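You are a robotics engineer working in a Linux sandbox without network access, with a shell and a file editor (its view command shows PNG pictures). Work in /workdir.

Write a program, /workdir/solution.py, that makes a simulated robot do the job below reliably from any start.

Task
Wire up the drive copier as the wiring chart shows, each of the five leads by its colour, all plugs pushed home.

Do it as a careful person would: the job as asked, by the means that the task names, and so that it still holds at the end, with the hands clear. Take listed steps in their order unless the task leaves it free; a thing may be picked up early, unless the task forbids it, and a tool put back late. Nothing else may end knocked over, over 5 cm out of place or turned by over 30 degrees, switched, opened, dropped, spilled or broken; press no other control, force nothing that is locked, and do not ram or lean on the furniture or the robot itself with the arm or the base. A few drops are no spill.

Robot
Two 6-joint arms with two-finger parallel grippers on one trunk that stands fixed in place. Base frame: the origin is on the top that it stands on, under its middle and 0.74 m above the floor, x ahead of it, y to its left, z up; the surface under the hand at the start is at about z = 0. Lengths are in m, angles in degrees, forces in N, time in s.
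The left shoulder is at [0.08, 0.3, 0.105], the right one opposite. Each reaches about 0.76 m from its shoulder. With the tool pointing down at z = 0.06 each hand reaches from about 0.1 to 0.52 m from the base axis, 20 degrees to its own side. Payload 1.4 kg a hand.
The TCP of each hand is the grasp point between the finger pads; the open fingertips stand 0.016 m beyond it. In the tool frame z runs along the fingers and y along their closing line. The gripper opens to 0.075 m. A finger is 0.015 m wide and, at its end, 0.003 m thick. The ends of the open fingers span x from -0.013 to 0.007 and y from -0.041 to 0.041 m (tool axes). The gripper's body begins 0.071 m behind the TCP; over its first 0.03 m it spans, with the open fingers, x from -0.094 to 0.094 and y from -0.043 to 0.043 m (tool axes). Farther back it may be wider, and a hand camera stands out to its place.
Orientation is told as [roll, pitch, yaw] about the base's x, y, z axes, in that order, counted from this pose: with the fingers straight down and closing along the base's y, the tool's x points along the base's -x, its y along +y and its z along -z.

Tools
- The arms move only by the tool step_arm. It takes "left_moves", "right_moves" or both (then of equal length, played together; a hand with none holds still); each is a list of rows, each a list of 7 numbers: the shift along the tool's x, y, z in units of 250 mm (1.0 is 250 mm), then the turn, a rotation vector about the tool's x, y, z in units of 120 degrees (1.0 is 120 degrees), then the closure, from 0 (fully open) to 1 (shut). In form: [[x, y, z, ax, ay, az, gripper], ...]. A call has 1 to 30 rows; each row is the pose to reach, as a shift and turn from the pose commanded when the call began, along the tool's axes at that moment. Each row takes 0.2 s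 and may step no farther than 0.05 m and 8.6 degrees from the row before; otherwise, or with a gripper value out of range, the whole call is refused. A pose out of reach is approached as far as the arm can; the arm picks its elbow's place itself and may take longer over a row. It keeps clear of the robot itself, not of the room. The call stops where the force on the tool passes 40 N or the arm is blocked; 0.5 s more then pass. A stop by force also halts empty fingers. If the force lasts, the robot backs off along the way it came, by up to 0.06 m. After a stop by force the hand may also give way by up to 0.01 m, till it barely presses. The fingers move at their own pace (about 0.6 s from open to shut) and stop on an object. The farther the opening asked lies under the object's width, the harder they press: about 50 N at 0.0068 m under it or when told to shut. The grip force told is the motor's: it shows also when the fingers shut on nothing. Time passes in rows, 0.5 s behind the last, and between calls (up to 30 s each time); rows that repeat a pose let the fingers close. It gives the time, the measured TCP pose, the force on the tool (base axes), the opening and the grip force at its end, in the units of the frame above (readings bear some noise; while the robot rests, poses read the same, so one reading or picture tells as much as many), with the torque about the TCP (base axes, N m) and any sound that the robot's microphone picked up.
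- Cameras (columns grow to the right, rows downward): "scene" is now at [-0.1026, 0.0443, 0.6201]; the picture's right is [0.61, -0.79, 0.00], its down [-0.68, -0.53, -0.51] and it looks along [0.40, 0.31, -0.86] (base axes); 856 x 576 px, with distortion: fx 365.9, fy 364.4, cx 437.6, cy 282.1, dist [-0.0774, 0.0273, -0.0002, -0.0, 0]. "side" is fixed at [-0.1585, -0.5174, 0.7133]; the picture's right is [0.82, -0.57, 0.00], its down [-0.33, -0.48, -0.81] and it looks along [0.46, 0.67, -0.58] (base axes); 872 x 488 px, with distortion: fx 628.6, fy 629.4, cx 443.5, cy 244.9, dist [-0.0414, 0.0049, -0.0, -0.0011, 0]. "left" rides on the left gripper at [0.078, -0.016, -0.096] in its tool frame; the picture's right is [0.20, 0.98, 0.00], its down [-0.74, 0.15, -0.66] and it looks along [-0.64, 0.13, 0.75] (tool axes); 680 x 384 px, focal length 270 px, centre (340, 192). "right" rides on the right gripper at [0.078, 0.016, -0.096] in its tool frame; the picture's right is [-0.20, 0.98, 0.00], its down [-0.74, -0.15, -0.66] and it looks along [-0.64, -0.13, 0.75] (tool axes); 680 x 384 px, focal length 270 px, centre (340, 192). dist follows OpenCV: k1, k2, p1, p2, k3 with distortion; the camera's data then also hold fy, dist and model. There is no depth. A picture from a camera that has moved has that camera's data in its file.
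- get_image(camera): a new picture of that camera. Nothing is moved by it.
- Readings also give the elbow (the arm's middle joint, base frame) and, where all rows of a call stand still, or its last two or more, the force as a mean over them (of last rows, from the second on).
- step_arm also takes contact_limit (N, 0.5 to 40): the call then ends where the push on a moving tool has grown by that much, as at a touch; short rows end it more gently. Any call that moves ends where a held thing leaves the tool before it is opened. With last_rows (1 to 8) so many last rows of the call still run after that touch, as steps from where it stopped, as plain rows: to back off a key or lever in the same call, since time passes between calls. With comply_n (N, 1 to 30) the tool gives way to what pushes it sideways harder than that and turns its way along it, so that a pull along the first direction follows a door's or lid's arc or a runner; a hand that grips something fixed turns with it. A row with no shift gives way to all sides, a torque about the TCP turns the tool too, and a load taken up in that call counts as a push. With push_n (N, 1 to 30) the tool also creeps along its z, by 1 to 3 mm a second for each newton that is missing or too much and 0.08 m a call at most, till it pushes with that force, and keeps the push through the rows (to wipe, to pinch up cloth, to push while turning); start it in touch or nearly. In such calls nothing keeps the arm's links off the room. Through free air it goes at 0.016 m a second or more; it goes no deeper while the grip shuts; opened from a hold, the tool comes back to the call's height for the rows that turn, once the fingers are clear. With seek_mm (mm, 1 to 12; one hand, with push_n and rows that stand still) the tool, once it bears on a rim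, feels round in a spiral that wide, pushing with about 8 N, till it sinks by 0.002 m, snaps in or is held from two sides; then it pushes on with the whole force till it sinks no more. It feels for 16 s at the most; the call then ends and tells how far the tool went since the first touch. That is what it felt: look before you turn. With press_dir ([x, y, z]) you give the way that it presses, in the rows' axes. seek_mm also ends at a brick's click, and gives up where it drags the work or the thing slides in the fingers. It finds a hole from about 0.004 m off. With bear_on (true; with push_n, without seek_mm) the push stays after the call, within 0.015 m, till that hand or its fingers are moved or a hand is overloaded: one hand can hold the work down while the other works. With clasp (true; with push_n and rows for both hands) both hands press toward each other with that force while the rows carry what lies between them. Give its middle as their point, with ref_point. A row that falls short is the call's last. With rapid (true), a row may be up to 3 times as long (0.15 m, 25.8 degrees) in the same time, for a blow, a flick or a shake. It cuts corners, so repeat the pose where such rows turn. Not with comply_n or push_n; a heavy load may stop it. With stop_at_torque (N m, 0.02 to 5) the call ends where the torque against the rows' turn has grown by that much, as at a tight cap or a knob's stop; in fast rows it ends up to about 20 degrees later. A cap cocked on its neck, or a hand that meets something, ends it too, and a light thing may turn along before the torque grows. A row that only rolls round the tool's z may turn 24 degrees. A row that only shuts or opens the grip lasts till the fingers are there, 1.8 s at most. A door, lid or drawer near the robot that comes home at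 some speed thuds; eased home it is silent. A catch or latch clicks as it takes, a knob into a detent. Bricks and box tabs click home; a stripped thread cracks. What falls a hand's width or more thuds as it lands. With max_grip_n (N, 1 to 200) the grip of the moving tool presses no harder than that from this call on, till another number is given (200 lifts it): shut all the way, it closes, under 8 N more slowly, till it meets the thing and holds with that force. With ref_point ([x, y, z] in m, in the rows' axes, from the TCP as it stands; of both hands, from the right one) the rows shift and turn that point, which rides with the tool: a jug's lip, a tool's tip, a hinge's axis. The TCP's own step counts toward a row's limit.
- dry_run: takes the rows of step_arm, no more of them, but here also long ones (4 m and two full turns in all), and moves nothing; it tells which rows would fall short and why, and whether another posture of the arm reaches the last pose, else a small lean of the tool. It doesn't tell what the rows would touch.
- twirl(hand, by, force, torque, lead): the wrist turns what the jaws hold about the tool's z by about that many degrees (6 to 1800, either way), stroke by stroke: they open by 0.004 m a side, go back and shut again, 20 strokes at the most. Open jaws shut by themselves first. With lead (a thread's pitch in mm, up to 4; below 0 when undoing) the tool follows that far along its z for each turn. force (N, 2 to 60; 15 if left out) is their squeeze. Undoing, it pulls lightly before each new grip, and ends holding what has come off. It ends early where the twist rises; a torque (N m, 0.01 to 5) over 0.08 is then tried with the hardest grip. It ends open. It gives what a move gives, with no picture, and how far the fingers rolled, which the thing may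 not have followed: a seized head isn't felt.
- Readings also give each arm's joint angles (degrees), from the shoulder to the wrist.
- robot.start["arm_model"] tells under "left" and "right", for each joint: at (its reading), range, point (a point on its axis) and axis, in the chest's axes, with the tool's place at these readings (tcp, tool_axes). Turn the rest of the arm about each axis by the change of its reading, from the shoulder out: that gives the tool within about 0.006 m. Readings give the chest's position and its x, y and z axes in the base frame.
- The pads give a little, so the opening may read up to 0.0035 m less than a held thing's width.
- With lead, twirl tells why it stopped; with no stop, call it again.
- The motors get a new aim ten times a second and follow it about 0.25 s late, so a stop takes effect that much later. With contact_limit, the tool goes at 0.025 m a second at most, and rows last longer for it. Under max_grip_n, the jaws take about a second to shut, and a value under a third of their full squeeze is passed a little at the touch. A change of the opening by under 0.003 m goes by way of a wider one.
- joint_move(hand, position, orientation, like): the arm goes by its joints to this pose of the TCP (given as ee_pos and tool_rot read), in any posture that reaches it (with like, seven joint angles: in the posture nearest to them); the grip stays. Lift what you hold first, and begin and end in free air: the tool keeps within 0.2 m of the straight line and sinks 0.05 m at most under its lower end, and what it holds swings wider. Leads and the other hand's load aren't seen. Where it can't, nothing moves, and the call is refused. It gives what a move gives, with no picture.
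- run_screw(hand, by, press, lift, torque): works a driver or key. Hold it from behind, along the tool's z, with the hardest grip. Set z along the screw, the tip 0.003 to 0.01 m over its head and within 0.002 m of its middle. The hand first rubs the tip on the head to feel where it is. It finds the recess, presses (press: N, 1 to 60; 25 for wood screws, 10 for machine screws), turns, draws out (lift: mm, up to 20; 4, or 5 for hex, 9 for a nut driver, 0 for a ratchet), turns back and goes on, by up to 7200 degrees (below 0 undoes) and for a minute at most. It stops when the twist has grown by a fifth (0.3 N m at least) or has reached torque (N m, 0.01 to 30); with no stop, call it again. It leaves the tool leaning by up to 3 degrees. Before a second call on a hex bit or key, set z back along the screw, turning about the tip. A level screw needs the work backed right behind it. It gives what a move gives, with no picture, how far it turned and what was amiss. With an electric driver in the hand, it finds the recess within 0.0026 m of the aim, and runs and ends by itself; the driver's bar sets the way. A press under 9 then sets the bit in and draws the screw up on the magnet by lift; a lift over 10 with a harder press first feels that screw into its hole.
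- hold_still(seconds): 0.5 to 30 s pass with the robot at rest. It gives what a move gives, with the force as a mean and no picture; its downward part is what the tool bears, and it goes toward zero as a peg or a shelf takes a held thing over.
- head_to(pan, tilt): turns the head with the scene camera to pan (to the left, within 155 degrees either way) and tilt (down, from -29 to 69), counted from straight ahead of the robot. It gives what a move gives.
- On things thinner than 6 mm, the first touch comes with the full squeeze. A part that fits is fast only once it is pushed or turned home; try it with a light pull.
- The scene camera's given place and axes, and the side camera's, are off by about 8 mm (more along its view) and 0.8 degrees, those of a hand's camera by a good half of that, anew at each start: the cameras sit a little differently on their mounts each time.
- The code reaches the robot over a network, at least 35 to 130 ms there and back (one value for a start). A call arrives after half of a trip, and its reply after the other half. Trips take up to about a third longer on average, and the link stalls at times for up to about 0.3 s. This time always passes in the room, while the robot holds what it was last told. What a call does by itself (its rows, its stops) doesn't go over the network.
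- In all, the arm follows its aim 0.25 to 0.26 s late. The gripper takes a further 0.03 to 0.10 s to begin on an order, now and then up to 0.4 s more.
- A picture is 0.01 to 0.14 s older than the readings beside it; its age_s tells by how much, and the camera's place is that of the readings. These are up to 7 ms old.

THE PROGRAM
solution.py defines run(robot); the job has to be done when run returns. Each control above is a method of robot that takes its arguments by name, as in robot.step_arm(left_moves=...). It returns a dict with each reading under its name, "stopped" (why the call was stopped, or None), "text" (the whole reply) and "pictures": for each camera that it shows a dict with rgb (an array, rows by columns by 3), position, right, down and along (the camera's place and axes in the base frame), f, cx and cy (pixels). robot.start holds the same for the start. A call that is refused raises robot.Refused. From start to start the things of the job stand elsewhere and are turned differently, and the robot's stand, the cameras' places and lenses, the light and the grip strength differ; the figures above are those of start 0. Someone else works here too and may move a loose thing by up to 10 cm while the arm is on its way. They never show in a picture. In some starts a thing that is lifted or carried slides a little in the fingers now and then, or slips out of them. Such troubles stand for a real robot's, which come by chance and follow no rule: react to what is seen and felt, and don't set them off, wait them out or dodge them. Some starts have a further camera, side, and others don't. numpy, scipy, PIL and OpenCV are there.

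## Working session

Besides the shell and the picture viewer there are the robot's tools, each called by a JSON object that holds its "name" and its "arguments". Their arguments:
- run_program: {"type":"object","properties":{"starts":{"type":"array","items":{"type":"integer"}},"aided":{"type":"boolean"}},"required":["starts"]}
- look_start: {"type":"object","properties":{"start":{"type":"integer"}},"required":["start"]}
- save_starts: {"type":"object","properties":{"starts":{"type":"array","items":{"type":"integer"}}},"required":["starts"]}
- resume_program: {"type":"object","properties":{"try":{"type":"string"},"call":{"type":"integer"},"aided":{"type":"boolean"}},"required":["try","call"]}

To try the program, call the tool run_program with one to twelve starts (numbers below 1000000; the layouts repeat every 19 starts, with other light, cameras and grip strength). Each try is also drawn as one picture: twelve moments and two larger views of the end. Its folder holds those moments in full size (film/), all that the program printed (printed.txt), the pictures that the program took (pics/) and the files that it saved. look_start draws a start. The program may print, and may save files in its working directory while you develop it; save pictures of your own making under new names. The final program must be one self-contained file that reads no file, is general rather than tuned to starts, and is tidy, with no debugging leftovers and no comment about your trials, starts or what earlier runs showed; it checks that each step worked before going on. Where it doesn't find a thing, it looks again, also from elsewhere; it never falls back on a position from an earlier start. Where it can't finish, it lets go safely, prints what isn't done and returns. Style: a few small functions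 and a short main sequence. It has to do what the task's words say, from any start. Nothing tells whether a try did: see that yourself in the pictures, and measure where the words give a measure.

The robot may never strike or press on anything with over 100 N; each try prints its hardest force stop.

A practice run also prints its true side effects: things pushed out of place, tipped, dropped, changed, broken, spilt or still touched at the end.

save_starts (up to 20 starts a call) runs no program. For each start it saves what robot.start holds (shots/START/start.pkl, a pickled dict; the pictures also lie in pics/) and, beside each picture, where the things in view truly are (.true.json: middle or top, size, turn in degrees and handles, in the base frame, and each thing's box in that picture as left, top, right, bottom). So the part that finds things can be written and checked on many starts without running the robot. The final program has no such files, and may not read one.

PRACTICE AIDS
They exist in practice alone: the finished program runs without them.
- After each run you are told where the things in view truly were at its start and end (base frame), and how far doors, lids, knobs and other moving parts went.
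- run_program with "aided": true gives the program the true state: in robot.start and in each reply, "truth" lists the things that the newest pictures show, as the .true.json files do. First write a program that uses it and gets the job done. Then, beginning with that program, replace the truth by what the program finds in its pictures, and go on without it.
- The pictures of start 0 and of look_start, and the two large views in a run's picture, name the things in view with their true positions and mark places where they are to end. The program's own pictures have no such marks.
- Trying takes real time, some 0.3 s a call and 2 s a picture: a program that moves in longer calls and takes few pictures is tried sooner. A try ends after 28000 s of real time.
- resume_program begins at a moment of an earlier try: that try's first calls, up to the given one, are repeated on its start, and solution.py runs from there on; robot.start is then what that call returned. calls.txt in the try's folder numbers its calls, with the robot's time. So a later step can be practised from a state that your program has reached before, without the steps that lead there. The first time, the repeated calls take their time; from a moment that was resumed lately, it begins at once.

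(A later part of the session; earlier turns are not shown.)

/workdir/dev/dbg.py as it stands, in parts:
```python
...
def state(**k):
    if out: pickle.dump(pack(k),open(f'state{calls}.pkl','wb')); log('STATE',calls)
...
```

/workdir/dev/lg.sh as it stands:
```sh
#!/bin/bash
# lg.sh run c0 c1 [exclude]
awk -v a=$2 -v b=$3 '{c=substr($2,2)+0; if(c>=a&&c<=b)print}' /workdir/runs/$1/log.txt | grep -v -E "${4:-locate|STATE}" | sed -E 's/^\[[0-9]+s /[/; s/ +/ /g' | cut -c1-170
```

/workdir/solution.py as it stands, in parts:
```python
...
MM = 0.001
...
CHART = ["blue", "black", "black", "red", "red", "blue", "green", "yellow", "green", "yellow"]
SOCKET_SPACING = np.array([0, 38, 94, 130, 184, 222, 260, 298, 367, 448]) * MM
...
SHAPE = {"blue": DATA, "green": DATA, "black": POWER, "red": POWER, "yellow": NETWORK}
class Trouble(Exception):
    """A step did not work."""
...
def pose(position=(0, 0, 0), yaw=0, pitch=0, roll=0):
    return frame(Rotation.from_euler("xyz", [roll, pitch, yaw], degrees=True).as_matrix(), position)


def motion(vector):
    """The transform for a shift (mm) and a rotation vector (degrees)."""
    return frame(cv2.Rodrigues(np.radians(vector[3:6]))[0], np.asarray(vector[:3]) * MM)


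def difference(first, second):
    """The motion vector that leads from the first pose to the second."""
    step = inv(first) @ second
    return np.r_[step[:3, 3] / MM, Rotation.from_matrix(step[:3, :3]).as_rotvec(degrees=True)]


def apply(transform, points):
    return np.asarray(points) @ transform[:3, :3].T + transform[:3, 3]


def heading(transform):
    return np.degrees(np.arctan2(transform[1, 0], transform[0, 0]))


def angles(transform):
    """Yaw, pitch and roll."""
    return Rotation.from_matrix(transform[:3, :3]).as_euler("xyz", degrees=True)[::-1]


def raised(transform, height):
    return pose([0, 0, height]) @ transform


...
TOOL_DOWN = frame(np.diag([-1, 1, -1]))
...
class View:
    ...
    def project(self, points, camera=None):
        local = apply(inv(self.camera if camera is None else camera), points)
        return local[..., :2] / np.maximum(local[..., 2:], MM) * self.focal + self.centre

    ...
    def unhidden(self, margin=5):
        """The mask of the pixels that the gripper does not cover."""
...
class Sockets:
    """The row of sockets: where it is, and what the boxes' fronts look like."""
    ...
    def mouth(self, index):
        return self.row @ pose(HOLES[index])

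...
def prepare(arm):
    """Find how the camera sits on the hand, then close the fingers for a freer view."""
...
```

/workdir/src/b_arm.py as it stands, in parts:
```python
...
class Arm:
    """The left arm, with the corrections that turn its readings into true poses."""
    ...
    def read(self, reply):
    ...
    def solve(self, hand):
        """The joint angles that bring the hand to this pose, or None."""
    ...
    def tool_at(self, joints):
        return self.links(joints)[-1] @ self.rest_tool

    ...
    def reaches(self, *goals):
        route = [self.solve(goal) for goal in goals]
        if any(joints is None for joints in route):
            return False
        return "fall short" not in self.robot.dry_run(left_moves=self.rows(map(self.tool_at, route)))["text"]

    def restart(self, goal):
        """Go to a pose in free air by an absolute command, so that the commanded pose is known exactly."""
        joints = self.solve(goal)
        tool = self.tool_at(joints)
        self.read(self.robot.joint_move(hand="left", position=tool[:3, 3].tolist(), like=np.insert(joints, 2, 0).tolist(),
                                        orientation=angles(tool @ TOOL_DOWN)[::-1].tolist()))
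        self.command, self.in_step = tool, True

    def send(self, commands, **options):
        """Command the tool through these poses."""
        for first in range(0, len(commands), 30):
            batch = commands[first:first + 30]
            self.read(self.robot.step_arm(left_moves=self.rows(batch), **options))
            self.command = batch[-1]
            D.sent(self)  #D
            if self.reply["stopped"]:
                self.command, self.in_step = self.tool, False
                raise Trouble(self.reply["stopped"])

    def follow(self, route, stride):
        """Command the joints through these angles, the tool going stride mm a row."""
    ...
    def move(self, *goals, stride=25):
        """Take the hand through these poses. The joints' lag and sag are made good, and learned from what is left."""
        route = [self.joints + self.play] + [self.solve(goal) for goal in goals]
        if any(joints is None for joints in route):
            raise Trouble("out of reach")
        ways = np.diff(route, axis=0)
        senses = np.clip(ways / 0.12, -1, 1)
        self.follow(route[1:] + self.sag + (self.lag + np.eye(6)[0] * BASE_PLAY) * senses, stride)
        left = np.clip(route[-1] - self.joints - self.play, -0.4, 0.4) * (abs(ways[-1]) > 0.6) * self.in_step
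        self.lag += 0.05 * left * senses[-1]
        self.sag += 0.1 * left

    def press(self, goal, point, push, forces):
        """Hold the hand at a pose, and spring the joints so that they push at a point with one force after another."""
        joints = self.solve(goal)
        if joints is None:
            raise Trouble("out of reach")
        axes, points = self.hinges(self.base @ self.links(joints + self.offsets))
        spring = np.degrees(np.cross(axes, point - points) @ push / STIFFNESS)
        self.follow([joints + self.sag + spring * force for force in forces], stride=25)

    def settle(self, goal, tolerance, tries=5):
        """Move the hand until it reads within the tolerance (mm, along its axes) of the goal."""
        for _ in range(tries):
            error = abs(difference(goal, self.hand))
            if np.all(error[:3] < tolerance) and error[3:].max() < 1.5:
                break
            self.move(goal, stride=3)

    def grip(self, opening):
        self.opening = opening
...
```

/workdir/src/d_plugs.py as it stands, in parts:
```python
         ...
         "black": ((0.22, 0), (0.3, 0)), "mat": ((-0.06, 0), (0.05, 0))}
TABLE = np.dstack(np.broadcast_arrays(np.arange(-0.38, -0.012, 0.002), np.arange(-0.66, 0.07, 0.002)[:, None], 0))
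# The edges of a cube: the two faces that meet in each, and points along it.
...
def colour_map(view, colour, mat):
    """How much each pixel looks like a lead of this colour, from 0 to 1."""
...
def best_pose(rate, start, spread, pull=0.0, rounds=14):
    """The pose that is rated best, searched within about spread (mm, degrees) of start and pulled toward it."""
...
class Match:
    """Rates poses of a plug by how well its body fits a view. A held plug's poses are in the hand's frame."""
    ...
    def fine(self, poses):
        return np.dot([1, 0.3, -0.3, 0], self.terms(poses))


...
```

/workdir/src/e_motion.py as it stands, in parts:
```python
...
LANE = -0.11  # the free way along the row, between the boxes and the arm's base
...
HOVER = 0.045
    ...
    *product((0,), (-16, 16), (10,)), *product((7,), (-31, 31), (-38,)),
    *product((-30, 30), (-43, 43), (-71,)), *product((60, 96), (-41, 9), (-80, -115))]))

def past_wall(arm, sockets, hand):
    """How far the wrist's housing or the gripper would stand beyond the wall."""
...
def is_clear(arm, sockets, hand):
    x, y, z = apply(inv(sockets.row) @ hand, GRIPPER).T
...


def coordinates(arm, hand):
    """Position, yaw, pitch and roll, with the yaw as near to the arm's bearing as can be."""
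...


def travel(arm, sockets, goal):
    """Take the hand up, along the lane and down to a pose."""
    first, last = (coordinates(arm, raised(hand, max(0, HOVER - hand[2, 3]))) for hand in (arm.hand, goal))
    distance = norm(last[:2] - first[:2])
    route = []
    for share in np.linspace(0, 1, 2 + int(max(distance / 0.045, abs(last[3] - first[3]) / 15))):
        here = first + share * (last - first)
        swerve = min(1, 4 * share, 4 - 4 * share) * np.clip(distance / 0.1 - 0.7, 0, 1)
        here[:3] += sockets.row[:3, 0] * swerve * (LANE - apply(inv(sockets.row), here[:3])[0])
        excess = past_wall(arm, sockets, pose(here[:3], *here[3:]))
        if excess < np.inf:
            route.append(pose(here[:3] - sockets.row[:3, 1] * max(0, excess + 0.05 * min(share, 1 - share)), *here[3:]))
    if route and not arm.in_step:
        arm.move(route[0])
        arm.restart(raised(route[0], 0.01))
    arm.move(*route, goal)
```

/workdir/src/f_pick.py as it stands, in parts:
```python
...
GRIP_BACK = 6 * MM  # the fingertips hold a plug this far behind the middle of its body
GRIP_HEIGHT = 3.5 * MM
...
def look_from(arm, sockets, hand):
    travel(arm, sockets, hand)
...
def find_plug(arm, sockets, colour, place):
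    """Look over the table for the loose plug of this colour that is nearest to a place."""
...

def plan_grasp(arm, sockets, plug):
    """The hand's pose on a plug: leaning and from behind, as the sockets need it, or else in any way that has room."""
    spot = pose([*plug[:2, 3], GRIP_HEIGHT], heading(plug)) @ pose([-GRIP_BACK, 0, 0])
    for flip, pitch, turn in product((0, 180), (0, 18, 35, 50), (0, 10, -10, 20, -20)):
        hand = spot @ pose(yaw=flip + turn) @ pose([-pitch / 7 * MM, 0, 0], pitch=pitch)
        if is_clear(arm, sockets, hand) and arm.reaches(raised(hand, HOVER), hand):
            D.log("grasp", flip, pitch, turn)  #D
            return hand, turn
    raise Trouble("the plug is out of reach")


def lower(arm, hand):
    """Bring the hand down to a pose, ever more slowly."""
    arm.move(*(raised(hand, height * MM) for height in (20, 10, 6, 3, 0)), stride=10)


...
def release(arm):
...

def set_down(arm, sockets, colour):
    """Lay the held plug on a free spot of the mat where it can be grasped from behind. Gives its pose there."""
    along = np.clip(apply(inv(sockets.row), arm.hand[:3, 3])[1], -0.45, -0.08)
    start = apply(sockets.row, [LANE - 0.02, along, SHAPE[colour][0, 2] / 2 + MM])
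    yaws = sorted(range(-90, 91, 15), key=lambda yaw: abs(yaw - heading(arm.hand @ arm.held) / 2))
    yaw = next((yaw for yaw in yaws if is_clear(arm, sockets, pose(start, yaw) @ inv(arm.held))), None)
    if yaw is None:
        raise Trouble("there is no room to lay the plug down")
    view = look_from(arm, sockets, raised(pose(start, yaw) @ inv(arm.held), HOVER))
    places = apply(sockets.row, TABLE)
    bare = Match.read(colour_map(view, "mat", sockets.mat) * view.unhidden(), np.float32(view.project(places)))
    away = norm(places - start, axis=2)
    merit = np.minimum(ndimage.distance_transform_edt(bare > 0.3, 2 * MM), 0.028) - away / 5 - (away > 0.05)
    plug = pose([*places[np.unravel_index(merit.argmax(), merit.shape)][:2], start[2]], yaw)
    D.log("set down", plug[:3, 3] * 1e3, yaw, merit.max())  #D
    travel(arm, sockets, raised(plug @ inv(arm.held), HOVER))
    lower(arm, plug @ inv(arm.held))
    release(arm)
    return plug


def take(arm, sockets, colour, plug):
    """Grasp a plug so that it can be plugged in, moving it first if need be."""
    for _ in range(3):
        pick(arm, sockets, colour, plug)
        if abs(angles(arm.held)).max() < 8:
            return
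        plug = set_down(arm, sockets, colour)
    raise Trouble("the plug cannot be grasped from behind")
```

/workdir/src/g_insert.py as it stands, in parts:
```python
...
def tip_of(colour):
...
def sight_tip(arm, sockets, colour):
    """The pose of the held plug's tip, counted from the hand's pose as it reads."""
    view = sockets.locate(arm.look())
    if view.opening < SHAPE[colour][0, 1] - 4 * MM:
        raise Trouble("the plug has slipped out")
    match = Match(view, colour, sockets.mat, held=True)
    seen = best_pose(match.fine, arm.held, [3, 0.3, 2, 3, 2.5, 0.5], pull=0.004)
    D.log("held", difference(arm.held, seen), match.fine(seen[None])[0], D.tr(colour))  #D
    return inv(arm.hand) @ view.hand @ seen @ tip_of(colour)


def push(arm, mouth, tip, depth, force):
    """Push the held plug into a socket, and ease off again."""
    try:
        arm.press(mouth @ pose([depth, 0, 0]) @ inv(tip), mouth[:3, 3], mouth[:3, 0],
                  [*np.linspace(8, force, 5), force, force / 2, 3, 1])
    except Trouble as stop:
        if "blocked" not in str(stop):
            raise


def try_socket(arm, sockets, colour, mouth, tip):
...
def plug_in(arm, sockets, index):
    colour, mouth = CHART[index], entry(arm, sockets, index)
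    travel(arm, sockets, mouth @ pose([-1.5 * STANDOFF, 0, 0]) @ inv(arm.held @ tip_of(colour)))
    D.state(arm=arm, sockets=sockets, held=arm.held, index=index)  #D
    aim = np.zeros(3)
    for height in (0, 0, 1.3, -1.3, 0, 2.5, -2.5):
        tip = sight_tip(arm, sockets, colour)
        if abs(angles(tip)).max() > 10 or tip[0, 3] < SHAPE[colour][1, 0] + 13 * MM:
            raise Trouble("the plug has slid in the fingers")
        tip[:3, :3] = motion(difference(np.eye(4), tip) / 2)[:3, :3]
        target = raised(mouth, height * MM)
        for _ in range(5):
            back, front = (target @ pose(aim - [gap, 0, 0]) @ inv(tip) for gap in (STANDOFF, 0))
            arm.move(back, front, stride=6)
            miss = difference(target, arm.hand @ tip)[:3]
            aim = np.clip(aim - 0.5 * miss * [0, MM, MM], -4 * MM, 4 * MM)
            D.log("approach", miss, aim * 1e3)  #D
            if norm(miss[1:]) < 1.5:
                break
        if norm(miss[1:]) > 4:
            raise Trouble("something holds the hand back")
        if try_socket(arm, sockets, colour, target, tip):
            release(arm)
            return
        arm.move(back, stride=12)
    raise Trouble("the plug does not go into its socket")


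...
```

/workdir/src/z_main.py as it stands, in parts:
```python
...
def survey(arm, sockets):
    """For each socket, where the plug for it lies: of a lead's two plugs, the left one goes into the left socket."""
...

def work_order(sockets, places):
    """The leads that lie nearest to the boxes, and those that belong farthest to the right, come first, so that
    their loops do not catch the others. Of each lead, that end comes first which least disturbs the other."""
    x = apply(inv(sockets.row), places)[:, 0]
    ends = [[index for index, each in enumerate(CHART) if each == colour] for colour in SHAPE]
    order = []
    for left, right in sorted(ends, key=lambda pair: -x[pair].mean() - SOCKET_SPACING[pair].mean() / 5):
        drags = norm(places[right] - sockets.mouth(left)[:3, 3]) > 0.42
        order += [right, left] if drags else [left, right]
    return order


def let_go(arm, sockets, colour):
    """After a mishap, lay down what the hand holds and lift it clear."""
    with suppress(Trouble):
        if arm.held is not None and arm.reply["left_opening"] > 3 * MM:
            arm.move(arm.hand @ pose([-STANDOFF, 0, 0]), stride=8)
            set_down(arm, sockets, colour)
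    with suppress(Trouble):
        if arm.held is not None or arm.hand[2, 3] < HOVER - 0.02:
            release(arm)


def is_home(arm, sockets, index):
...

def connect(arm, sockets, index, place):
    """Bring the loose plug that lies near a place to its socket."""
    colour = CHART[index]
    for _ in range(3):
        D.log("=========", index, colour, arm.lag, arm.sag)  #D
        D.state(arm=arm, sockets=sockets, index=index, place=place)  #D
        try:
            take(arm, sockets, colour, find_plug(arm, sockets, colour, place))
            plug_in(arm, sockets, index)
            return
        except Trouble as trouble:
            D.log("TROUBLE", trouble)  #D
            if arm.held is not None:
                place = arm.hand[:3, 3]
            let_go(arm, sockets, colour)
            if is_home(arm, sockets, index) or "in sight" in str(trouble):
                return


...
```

```bash
cd /workdir && cp -r src src_bak1 && python3 - <<'E'
import re
def sub(f,a,b):
    s=open('src/'+f).read(); assert s.count(a)==1,(f,a,s.count(a)); open('src/'+f,'w').write(s.replace(a,b))
sub('b_arm.py','''        joints = self.solve(goal)
        tool = self.tool_at(joints)
        self.read(self.robot.joint_move(hand="left", position=tool[:3, 3].tolist(), like=np.insert(joints, 2, 0).tolist(),
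                                        orientation=angles(tool @ TOOL_DOWN)[::-1].tolist()))
''','''        joints = self.solve(goal)
        tool = self.tool_at(joints)
        try:
            self.read(self.robot.joint_move(hand="left", position=tool[:3, 3].tolist(), like=np.insert(joints, 2, 0).tolist(),
                                            orientation=angles(tool @ TOOL_DOWN)[::-1].tolist()))
        except self.robot.Refused as refusal:
            raise Trouble(refusal) from refusal
''')
sub('b_arm.py','''            if self.reply["stopped"]:
                self.command, self.in_step = self.tool, False
                raise Trouble(self.reply["stopped"])
''','''            if self.reply["stopped"] or "out of reach" in self.reply["text"]:
                self.command, self.in_step = self.tool, False
                raise Trouble(self.reply["stopped"] or "out of reach")
''')
sub('b_arm.py','''        left = np.clip(route[-1] - self.joints - self.play, -0.4, 0.4) * (abs(ways[-1]) > 0.6) * self.in_step
        self.lag += 0.05 * left * senses[-1]
        self.sag += 0.1 * left
''','''        left = route[-1] - self.joints - self.play
        if self.in_step and abs(left).max() < 1:
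            left = left.clip(-0.4, 0.4) * (abs(ways[-1]) > 0.6)
            self.lag += 0.05 * left * senses[-1]
            self.sag += 0.1 * left
''')
sub('b_arm.py','''        self.follow([joints + self.sag + spring * force for force in forces], stride=25)
''','''        try:
            self.follow([joints + self.sag + spring * force for force in forces], stride=25)
        except Trouble as stop:
            if "blocked" not in str(stop):
                raise
''')
sub('b_arm.py','''            self.move(goal, stride=3)

''','''            if error[:3].max() > 8:
                raise Trouble("something holds the hand back")
            self.move(goal, stride=3)

''')
sub('e_motion.py','*product((-30, 30), (-43, 43), (-71,))','*product((-94, 30), (-43, 43), (-71,))')
s=open('src/e_motion.py').read()
s=s[:s.index('def travel')]+'''def way_to(arm, sockets, goal, berth):
    """Poses that lead up from the hand and along the lane to above a goal, giving the arm's base some berth."""
    first, last = (coordinates(arm, raised(hand, max(0, HOVER - hand[2, 3]))) for hand in (arm.hand, goal))
    distance = norm(last[:2] - first[:2])
    route = []
    for share in np.linspace(0, 1, 2 + int(max(distance / 0.045, abs(last[3] - first[3]) / 15))):
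        here, midway = first + share * (last - first), min(1, 4 * share, 4 - 4 * share)
        swerve = np.clip(distance / 0.1 - 0.7, 0, 1) * (LANE - apply(inv(sockets.row), here[:3])[0])
        here[:3] += sockets.row[:3, 0] * midway * (swerve + berth)
        excess = past_wall(arm, sockets, pose(here[:3], *here[3:]))
        if excess < np.inf:
            route.append(pose(here[:3] - sockets.row[:3, 1] * max(0, excess + 0.05 * min(share, 1 - share)), *here[3:]))
    return route


def travel(arm, sockets, goal):
    """Take the hand up, along the lane and down to a pose."""
    if not arm.in_step:
        above = [hand for hand in way_to(arm, sockets, goal, 0.02) if arm.reaches(hand, raised(hand, 0.01))]
        if above:
            arm.move(above[0])
            arm.restart(raised(above[0], 0.01))
    for berth in (0, 0.015, 0.03, 0.05):
        route = way_to(arm, sockets, goal, berth)
        if arm.reaches(*route, goal):
            D.log("NOTE berth", berth) if berth else 0  #D
            arm.move(*route, goal)
            return
    raise Trouble("out of reach")


'''
open('src/e_motion.py','w').write(s)
sub('f_pick.py','(0, 18, 35, 50), (0, 10, -10, 20, -20)','(0, -6, 18, 35, 50), (0, 10, -10, 20, -20)')
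s=open('src/f_pick.py').read()
a,b=s.index('def set_down'),s.index('def take')
s=s[:a]+'''def lay_near(arm, sockets, colour, spot):
    """Lay the held plug on bare mat near a pose, where it can be grasped from behind. Gives its pose there."""
    view = look_from(arm, sockets, raised(spot @ inv(arm.held), HOVER))
    places = apply(sockets.row, TABLE)
    bare = Match.read(colour_map(view, "mat", sockets.mat) * view.unhidden(), np.float32(view.project(places)))
    away = norm(places - spot[:3, 3], axis=2)
    merit = np.minimum(ndimage.distance_transform_edt(bare > 0.3, 2 * MM), 0.028) - away / 5 - (away > 0.05)
    for place in places.reshape(-1, 3)[np.argsort(-merit.ravel())[:600:30]]:
        plug = pose([*place[:2], SHAPE[colour][0, 2] / 2 + MM], heading(spot))
        hand = plug @ inv(arm.held)
        if has_room(arm, sockets, hand) and has_room(arm, sockets, hold_on(plug) @ pose([-0.01, 0, 0])):
            D.log("set down", plug[:3, 3] * 1e3, heading(plug))  #D
            travel(arm, sockets, raised(hand, HOVER))
            lower(arm, hand)
            release(arm)
            return plug
    raise Trouble("there is no room to lay the plug down")


def set_down(arm, sockets, colour):
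    """Lay the held plug down in the lane, turned halfway toward the boxes. Gives its pose there."""
    along = np.clip(apply(inv(sockets.row), arm.hand[:3, 3])[1], -0.45, -0.08)
    for yaw in sorted(range(-90, 91, 15), key=lambda yaw: abs(yaw - heading(arm.hand @ arm.held) / 2)):
        spot = sockets.row @ pose([LANE, along, 0.007], yaw)
        if has_room(arm, sockets, spot @ inv(arm.held)):
            return lay_near(arm, sockets, colour, spot)
    raise Trouble("there is no room to lay the plug down")


'''+s[b:]
a,b=s.index('def plan_grasp'),s.index('def lower')
s=s[:a]+'''def has_room(arm, sockets, hand):
    return is_clear(arm, sockets, hand) and arm.reaches(raised(hand, HOVER), hand)


def hold_on(plug):
    return pose([*plug[:2, 3], GRIP_HEIGHT], heading(plug)) @ pose([-GRIP_BACK, 0, 0])


def plan_grasp(arm, sockets, plug):
    """The hand's pose on a plug: leaning and from behind, as the sockets need it, or else in any way that has room."""
    for flip, pitch, turn in product((0, 180), (0, -6, 18, 35, 50), (0, 10, -10, 20, -20)):
        hand = hold_on(plug) @ pose(yaw=flip + turn) @ pose([-pitch / 7 * MM, 0, 0], pitch=pitch)
        if has_room(arm, sockets, hand):
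            D.log("grasp", flip, pitch, turn)  #D
            return hand, turn
    raise Trouble("the plug is out of reach")


'''+s[b:]
s+='''def draw_out(arm, sockets, _):
    """Pull a loose lead by its right plug until its left plug is out from under the leads on the left."""
    arm.move(raised(arm.hand, 0.04), sockets.row @ pose([LANE, -0.67, 0.08], -90) @ inv(arm.held))


def lay_aside(arm, sockets, index):
    """Pull a loose lead by its right plug out of the way of the leads on the left."""
    spot = sockets.row @ pose([-0.18, -0.64, 0.007], -90)
    arm.move(raised(arm.hand, 0.03), raised(spot @ inv(arm.held), HOVER))
    lay_near(arm, sockets, CHART[index], spot)


'''
open('src/f_pick.py','w').write(s)
sub('d_plugs.py','np.arange(-0.66, 0.07, 0.002)','np.arange(-0.7, 0.07, 0.002)')
sub('g_insert.py','''    seen = best_pose(match.fine, arm.held, [3, 0.3, 2, 3, 2.5, 0.5], pull=0.004)
    D.log("held", difference(arm.held, seen), match.fine(seen[None])[0], D.tr(colour))  #D
    return inv(arm.hand) @ view.hand @ seen @ tip_of(colour)
''','''    slide = difference(arm.held, best_pose(match.fine, arm.held, [3, 0.3, 2, 3, 3, 0.5], pull=0.004))
    D.log("held", slide, D.tr(colour))  #D
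    return inv(arm.hand) @ view.hand @ arm.held @ motion(slide) @ tip_of(colour)
''')
sub('g_insert.py','''    try:
        arm.press(mouth @ pose([depth, 0, 0]) @ inv(tip), mouth[:3, 3], mouth[:3, 0],
                  [*np.linspace(8, force, 5), force, force / 2, 3, 1])
    except Trouble as stop:
        if "blocked" not in str(stop):
            raise
''','''    arm.press(mouth @ pose([depth, 0, 0]) @ inv(tip), mouth[:3, 3], mouth[:3, 0],
              [*np.linspace(8, force, 5), force, force / 2, 3, 1])
''')
sub('g_insert.py','''        if abs(angles(tip)).max() > 10 or tip[0, 3] < SHAPE[colour][1, 0] + 13 * MM:
            raise Trouble("the plug has slid in the fingers")
        tip[:3, :3] = motion(difference(np.eye(4), tip) / 2)[:3, :3]
''','''        slide = difference(arm.held, tip)
        if abs(slide[4]) > 8 or tip[0, 3] < SHAPE[colour][1, 0] + 13 * MM:
            raise Trouble("the plug has slid in the fingers")
        tip[:3, :3] = (arm.held @ motion(slide / 2))[:3, :3]
''')
sub('g_insert.py','''            if norm(miss[1:]) < 1.5:
                break
''','''            if not 1.5 < norm(miss[1:]) < 10:
                break
''')
s=open('src/z_main.py').read()
a,b=s.index('def work_order'),s.index('def let_go')
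s=s[:a]+'''def leads_in_order(sockets, places):
    """Each lead's sockets. The leads on the left come first, and on either side those that lie nearest to the boxes."""
    x = apply(inv(sockets.row), places)[:, 0]
    leads = [[index for index, each in enumerate(CHART) if each == colour] for colour in SHAPE]
    return sorted(leads, key=lambda ends: (SOCKET_SPACING[ends[0]] > SOCKET_SPACING[-1] / 2, -x[ends].mean()))


def ends_in_order(sockets, places, left, right):
    """The left end first, unless that would drag the right one and the left one has room to give way."""
    drags = norm(places[right] - sockets.mouth(left)[:3, 3]) > 0.42
    return [right, left] if drags and apply(inv(sockets.row), places[left])[1] < -0.03 else [left, right]


'''+s[b:]
a=s.index('def connect')
s=s[:a]+'''def handle(arm, sockets, index, place, *steps):
    """Take the plug for a socket from near a place, and do these steps with it. Tries again after a mishap."""
    colour = CHART[index]
    for _ in range(3):
        D.log("=========", index, colour, arm.lag, arm.sag)  #D
        D.state(arm=arm, sockets=sockets, index=index, place=place)  #D
        try:
            take(arm, sockets, colour, find_plug(arm, sockets, colour, place))
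            for step in steps:
                step(arm, sockets, index)
            return
        except Trouble as trouble:
            D.log("TROUBLE", trouble)  #D
            if arm.held is not None:
                place = arm.hand[:3, 3]
            let_go(arm, sockets, colour)
            if is_home(arm, sockets, index) or "in sight" in str(trouble):
                return


def wire_up(arm, sockets, places):
    """Plug in all leads. Those on the right are first drawn to their side, so that no loop hooks into a far one."""
    *left_leads, (near_left, near_right), (far_left, far_right) = leads_in_order(sockets, places)
    handle(arm, sockets, far_right, places[far_right], lay_aside)
    for left, right in left_leads:
        for index in ends_in_order(sockets, places, left, right):
            handle(arm, sockets, index, places[index], plug_in)
    handle(arm, sockets, near_right, places[near_right], draw_out, plug_in)
    places[[near_left, far_left, far_right]] = apply(sockets.row, [[-0.08, -0.28, 0], [-0.15, -0.25, 0], [-0.18, -0.6, 0]])
    for index in (near_left, far_left, far_right):
        handle(arm, sockets, index, places[index], plug_in)


def run(robot):
    arm = Arm(robot)
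    undone = range(len(CHART))
    try:
        prepare(arm)
        sockets = Sockets(arm)
        places = survey(arm, sockets)
        wire_up(arm, sockets, places)
        for mends_left in (1, 0):
            undone = [index for index in range(len(CHART)) if not is_home(arm, sockets, index)]
            if not undone or not mends_left:
                break
            for index in undone:
                handle(arm, sockets, index, places[index], plug_in)
        travel(arm, sockets, sockets.row @ pose([LANE - 0.03, -0.3, 0.12], 0, 25))
    except (Trouble, robot.Refused) as trouble:
        print(f"Stopped: {trouble}")
    for index in undone:
        print(f"Not done: the {CHART[index]} plug is not home in socket {index + 1} from the left.")
'''
open('src/z_main.py','w').write(s)
E
cat > dev/ed.py <<'E'
def sub(f,a,b):
    f='/workdir/src/'+f; s=open(f).read(); assert s.count(a)==1,(f,a,s.count(a)); open(f,'w').write(s.replace(a,b))
def rep(f,a,b,new):
    f='/workdir/src/'+f; s=open(f).read(); i=s.index(a); j=s.index(b,i) if b else len(s); open(f,'w').write(s[:i]+new+s[j:])
E
python3 dev/build.py dev && python3 -c "import ast;ast.parse(open('solution.py').read())"
```

```text
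(no output)
```

{"name": "run_program", "arguments": {"starts": [30,32,33,36], "aided": true}}

```text
start 30: the program ran to its end; ended at 465 s after 376 calls; force stops 0; side effects: none; picture: runs/023_start30/film.png
truly, at the start (base frame, m): yellow network lead middle [0.361, 0.342, 0.003]; yellow network plug middle [0.364, 0.54, 0.007], turned -1.0 degrees; yellow network plug middle [0.358, 0.144, 0.007], turned 179.0 degrees; red power lead middle [0.293, 0.43, 0.003]; red power plug middle [0.302, 0.627, 0.006], turned -3.0 degrees; red power plug middle [0.282, 0.233, 0.006], turned 177.0 degrees; green data lead middle [0.229, 0.275, 0.003]; green data plug middle [0.27, 0.467, 0.005], turned -11.0 degrees; green data plug middle [0.195, 0.082, 0.005], turned 175.0 degrees; black power lead middle [0.223, 0.414, 0.003]; black power plug middle [0.226, 0.612, 0.006], turned -1.0 degrees; black power plug middle [0.226, 0.217, 0.006], turned -175.0 degrees; blue data lead middle [0.15, 0.328, 0.003]; blue data plug middle [0.177, 0.523, 0.005], turned -8.0 degrees; blue data plug middle [0.121, 0.133, 0.005], turned 172.0 degrees; knurled board screw middle [0.336, -0.272, 0.02], turned -90.0 degrees
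truly, at the end (base frame, m): yellow network lead middle [0.286, 0.247, 0.012]; yellow network plug middle [0.388, 0.321, 0.026], turned -90.0 degrees; yellow network plug middle [0.388, 0.171, 0.026], turned -90.0 degrees; red power lead middle [0.28, 0.465, 0.012]; red power plug middle [0.385, 0.489, 0.026], turned -90.0 degrees; red power plug middle [0.385, 0.435, 0.026], turned -90.0 degrees; green data lead middle [0.281, 0.304, 0.013]; green data plug middle [0.385, 0.359, 0.026], turned -90.0 degrees; green data plug middle [0.385, 0.252, 0.026], turned -90.0 degrees; black power lead middle [0.281, 0.553, 0.012]; black power plug middle [0.385, 0.581, 0.026], turned -90.0 degrees; black power plug middle [0.385, 0.525, 0.026], turned -90.0 degrees; blue data lead middle [0.294, 0.505, 0.017]; blue data plug middle [0.385, 0.618, 0.026], turned -88.0 degrees; blue data plug middle [0.385, 0.397, 0.026], turned -90.0 degrees; knurled board screw middle [0.336, -0.272, 0.02], turned -90.0 degrees

start 32: the program ran to its end; ended at 451 s after 368 calls; force stops 0; side effects: none; picture: runs/023_start32/film.png
truly, at the start (base frame, m): yellow network lead middle [0.339, 0.3, 0.003]; yellow network plug middle [0.341, 0.498, 0.007], turned -3.0 degrees; yellow network plug middle [0.344, 0.102, 0.007], turned -178.0 degrees; red power lead middle [0.297, 0.356, 0.003]; red power plug middle [0.289, 0.553, 0.006], turned 2.0 degrees; red power plug middle [0.305, 0.16, 0.006], turned -173.0 degrees; green data lead middle [0.258, 0.326, 0.003]; green data plug middle [0.25, 0.522, 0.005], turned 2.0 degrees; green data plug middle [0.267, 0.129, 0.005], turned -178.0 degrees; black power lead middle [0.323, 0.423, 0.003]; black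 power plug middle [0.338, 0.62, 0.006], turned -4.0 degrees; black power plug middle [0.311, 0.227, 0.006], turned 179.0 degrees; blue data lead middle [0.187, 0.441, 0.003]; blue data plug middle [0.204, 0.637, 0.005], turned -5.0 degrees; blue data plug middle [0.168, 0.245, 0.005], turned 175.0 degrees; knurled board screw middle [0.336, -0.272, 0.02], turned -90.0 degrees
truly, at the end (base frame, m): yellow network lead middle [0.286, 0.248, 0.012]; yellow network plug middle [0.388, 0.321, 0.026], turned -90.0 degrees; yellow network plug middle [0.388, 0.171, 0.026], turned -90.0 degrees; red power lead middle [0.294, 0.433, 0.013]; red power plug middle [0.385, 0.489, 0.026], turned -90.0 degrees; red power plug middle [0.385, 0.435, 0.025], turned -90.0 degrees; green data lead middle [0.281, 0.304, 0.013]; green data plug middle [0.385, 0.359, 0.026], turned -90.0 degrees; green data plug middle [0.385, 0.252, 0.026], turned -90.0 degrees; black power lead middle [0.286, 0.525, 0.012]; black power plug middle [0.385, 0.581, 0.026], turned -89.0 degrees; black power plug middle [0.385, 0.525, 0.026], turned -90.0 degrees; blue data lead middle [0.294, 0.506, 0.017]; blue data plug middle [0.385, 0.618, 0.026], turned -88.0 degrees; blue data plug middle [0.385, 0.397, 0.026], turned -90.0 degrees; knurled board screw middle [0.336, -0.272, 0.02], turned -90.0 degrees

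start 33: the program ran to its end; ended at 608 s after 534 calls; force stops 0; side effects: none; picture: runs/023_start33/film.png
truly, at the start (base frame, m): yellow network lead middle [0.347, 0.344, 0.003]; yellow network plug middle [0.363, 0.541, 0.007], turned 2.0 degrees; yellow network plug middle [0.332, 0.147, 0.007], turned -178.0 degrees; red power lead middle [0.337, 0.421, 0.003]; red power plug middle [0.325, 0.617, 0.006], turned 6.0 degrees; red power plug middle [0.362, 0.229, 0.006], turned -160.0 degrees; green data lead middle [0.243, 0.315, 0.003]; green data plug middle [0.24, 0.512, 0.005], turned 1.0 degrees; green data plug middle [0.246, 0.118, 0.005], turned 178.0 degrees; black power lead middle [0.252, 0.439, 0.004]; black power plug middle [0.271, 0.635, 0.006], turned -4.0 degrees; black power plug middle [0.212, 0.247, 0.006], turned 162.0 degrees; blue data lead middle [0.149, 0.346, 0.003]; blue data plug middle [0.18, 0.54, 0.005], turned -9.0 degrees; blue data plug middle [0.116, 0.152, 0.005], turned 171.0 degrees; knurled board screw middle [0.336, -0.272, 0.02], turned -90.0 degrees
truly, at the end (base frame, m): yellow network lead middle [0.289, 0.264, 0.013]; yellow network plug middle [0.388, 0.321, 0.026], turned -90.0 degrees; yellow network plug middle [0.388, 0.171, 0.026], turned -90.0 degrees; red power lead middle [0.292, 0.438, 0.011]; red power plug middle [0.385, 0.489, 0.026], turned -90.0 degrees; red power plug middle [0.385, 0.435, 0.026], turned -90.0 degrees; green data lead middle [0.322, 0.272, 0.013]; green data plug middle [0.385, 0.359, 0.026], turned -90.0 degrees; green data plug middle [0.385, 0.252, 0.026], turned -90.0 degrees; black power lead middle [0.286, 0.542, 0.013]; black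 power plug middle [0.385, 0.581, 0.025], turned -90.0 degrees; black power plug middle [0.385, 0.525, 0.026], turned -90.0 degrees; blue data lead middle [0.294, 0.506, 0.016]; blue data plug middle [0.385, 0.397, 0.025], turned -90.0 degrees; knurled board screw middle [0.336, -0.272, 0.02], turned -90.0 degrees; new board middle [0.366, -0.22, 0.021], turned -90.0 degrees

start 36: the program ran to its end; ended at 455 s after 352 calls; force stops 0; side effects: none; picture: runs/023_start36/film.png
truly, at the start (base frame, m): yellow network lead middle [0.348, 0.416, 0.003]; yellow network plug middle [0.345, 0.614, 0.007], turned 1.0 degrees; yellow network plug middle [0.35, 0.218, 0.007], turned -179.0 degrees; red power lead middle [0.333, 0.323, 0.003]; red power plug middle [0.315, 0.519, 0.006], turned 9.0 degrees; red power plug middle [0.333, 0.126, 0.006], turned 179.0 degrees; green data lead middle [0.233, 0.366, 0.003]; green data plug middle [0.243, 0.562, 0.005], turned -3.0 degrees; green data plug middle [0.224, 0.169, 0.005], turned 176.0 degrees; black power lead middle [0.193, 0.435, 0.003]; black power plug middle [0.17, 0.631, 0.006], turned 7.0 degrees; black power plug middle [0.217, 0.24, 0.006], turned -173.0 degrees; blue data lead middle [0.168, 0.27, 0.003]; blue data plug middle [0.211, 0.462, 0.005], turned -15.0 degrees; blue data plug middle [0.134, 0.076, 0.005], turned 170.0 degrees; knurled board screw middle [0.336, -0.272, 0.02], turned -90.0 degrees
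truly, at the end (base frame, m): yellow network lead middle [0.286, 0.247, 0.013]; yellow network plug middle [0.388, 0.321, 0.026], turned -90.0 degrees; yellow network plug middle [0.388, 0.171, 0.026], turned -90.0 degrees; red power lead middle [0.29, 0.442, 0.012]; red power plug middle [0.385, 0.489, 0.026], turned -90.0 degrees; red power plug middle [0.385, 0.435, 0.026], turned -90.0 degrees; green data lead middle [0.281, 0.304, 0.013]; green data plug middle [0.385, 0.359, 0.026], turned -90.0 degrees; green data plug middle [0.385, 0.252, 0.026], turned -90.0 degrees; black power lead middle [0.284, 0.543, 0.011]; black power plug middle [0.385, 0.581, 0.026], turned -90.0 degrees; black power plug middle [0.385, 0.525, 0.026], turned -90.0 degrees; blue data lead middle [0.294, 0.506, 0.016]; blue data plug middle [0.385, 0.619, 0.026], turned -89.0 degrees; blue data plug middle [0.385, 0.397, 0.026], turned -90.0 degrees; knurled board screw middle [0.336, -0.272, 0.02], turned -90.0 degrees
```

```bash
cd /workdir; python3 dev/sum.py '023*' 8
```

```text
023_start30 461s c374  |8:GD |3:! |3:GapH |4:GapH |1:GaapH |2:G!D |2:GapH |5:GapH |0:GaaapH |9:GaapH |7:GaapH |6:GapH |8:GaaapapH
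   3 c68 v20 out of reach
   2 c159 v37 the plug has slid in the fingers
023_start32 447s c366  |8:GD |1:! |1:GaapH |2:GaapH |3:GaaapH |4:GapH |0:GaaapH |5:GDGaapH |9:GapH |7:GaapaapH |6:GapapapH |8:GapH
   1 c67 v20 out of reach
023_start33 605s c532  |8:GD |3:! |3:GaapH |4:GapH |1:GapH |2:G!D |2:GapH |5:! |5:Gaapaaaaapaaphpaphphaaaphphaphpaphph!D |5:GapaapapH |0:GaaphpapH |9:GapH |7:GaapH |6:GapapapH |8:GaapHG
   3 c68 v20 out of reach
   2 c152 v36 the plug has slid in the fingers
   c210 v47 ["left hand out of reach, approached as far as the arm can: row 8 (row 8: the arm would meet the robot's body; short by 
   5 c210 v47 out of reach
   c282 v63 ['stopped in row 14 (left hand): the arm was blocked; the commanded pose is now the measured one']
   c292 v66 ['stopped in row 14 (left hand): the arm was blocked; the commanded pose is now the measured one']
   c307 v72 ['stopped in row 14 (left hand): the arm was blocked; the commanded pose is now the measured one']
   5 c308 v72 the plug does not go into its socket
   ... 1 more
023_start36 451s c350  |8:! |8:GD |3:GapH |4:GapH |1:GapH |2:GapH |5:GapH |0:GapH |9:GapH |7:GaapH |6:GaapapapH |8:GapapH
   8 c44 v17 out of reach
```

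```bash
cd /workdir && awk '$1>=63 && $1<=68' runs/023_start30/replies.txt | cut -c1-260;  awk '$1>=40 && $1<=44' runs/023_start36/replies.txt | cut -c1-260; dev/lg.sh 023_start30 140 160 'STATE|locate'; dev/lg.sh 023_start33 135 153 'STATE|locate'
```

```text
63 76.7 step_arm {'left_moves': 4} [0.1966, -0.0216, 0.0286] [1.4, -38.4, -91.3] [0.0, 0.5, 0.2] 0.0247 0.1 [62.0, 0.6, 0.0, 132.1, 12.0, 73.6, -23.6] []
64 78.1 step_arm {'left_moves': 4} [0.1972, -0.0218, 0.0565] [1.3, -38.2, -91.2] [0.2, -0.6, -0.9] 0.0247 0.0 [62.0, -2.0, 0.0, 127.6, 19.4, 73.6, -23.6] []
65 78.1 dry_run {'left_moves': 16} None None None None None None ['left hand would fall short: row 14, 15, 16 (row 14: joint 4 at its end (1 is at the shoulder); short by 0.021 m and 192.0 degrees; another posture of the arm reaches the last pose)']
66 78.1 dry_run {'left_moves': 16} None None None None None None ['left hand would fall short: row 14, 15, 16 (row 14: joint 4 at its end (1 is at the shoulder); short by 0.022 m and 191.0 degrees; another posture of the arm reaches the last pose)']
67 78.1 dry_run {'left_moves': 16} None None None None None None ['left hand would fall short: row 14, 15, 16 (row 14: joint 4 at its end (1 is at the shoulder); short by 0.023 m and 189.0 degrees; another posture of the arm reaches the last pose)']
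68 78.1 dry_run {'left_moves': 16} None None None None None None ['left hand would fall short: row 14, 15, 16 (row 14: joint 4 at its end (1 is at the shoulder); short by 0.024 m and 186.0 degrees; another posture of the arm reaches the last pose)']
41 51.5 dry_run {'left_moves': 14} None None None None None None ['left hand would fall short: row 13 (row 13: joint 6 at its end (1 is at the shoulder); short by 0.027 m and 203.0 degrees; another posture of the arm reaches the last pose)']
42 51.5 dry_run {'left_moves': 14} None None None None None None ['left hand would fall short: row 13 (row 13: joint 6 at its end (1 is at the shoulder); short by 0.029 m and 203.0 degrees; another posture of the arm reaches the last pose)']
43 51.5 dry_run {'left_moves': 14} None None None None None None ['left hand would fall short: row 13 (row 13: joint 6 at its end (1 is at the shoulder); short by 0.031 m and 202.0 degrees; another posture of the arm reaches the last pose)']
44 51.5 dry_run {'left_moves': 14} None None None None None None ['left hand would fall short: row 13 (row 13: joint 6 at its end (1 is at the shoulder); short by 0.035 m and 202.0 degrees; another posture of the arm reaches the last pose)']
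[c142 v34] spot black []
[c145 v35] spot black [(2.2, 234.0, 261.0, -83)]
[c146 v35] grasp 0 0 0
[c149 v36] spot black [(2.32, 234.0, 259.0, -85)]
[c150 v36] grasp 0 0 0
[c153 v36] at [-0.33 0.53 0.19 -0.03 -0.16 0.04] (385,581,26|-90,91,h13) (233,259,6|-174,90,h12)
[c154 v36] gripped 1.2
[c159 v37] held [ 0.43 -0.04 -1.2 1.36 -8.22 0.27] (385,581,26|-90,91,h13) (354,525,25|-90,101,h21)
[c159 v37] TROUBLE the plug has slid in the fingers
[c136 v33] held [1.93 0.04 1.22 2.07 1.03 0.06] (380,581,25|-90,92,h13) (210,256,6|174,90,h12)
[c136 v33] pressed [ 7.4 -1.28 2.08] seen [ 5.69 -0.4 -0.67 2.05 -0.48 -0.33]
[c137 v33] !! ['heard: snap']
[c137 v33] pushed 18 True [10.18 0.28 0.22]
[c139 v33] ========= 2 black [0.32 0.44 0.56 0.48 0.34 0.33] [ 0.02 -0.11 0.09 -0.17 -0. -0.01]
[c142 v34] spot black [(1.3, 81.0, 214.0, 3), (1.97, 210.0, 256.0, -94)]
[c143 v34] grasp 0 0 0
[c146 v35] spot black [(2.39, 210.0, 254.0, -97)]
[c147 v35] grasp 0 0 0
[c148 v35] at [-0.4 0.74 -0.55 -0.07 -0.08 -0.07] (385,581,25|-90,92,h14) (212,263,6|167,89,h13)
[c149 v35] gripped 0.5
[c152 v36] held [-7.29 0.24 1.16 -1.22 -4.42 0.1 ] (385,581,25|-90,92,h13) (343,524,28|-90,92,h14)
[c152 v36] TROUBLE the plug has slid in the fingers
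```

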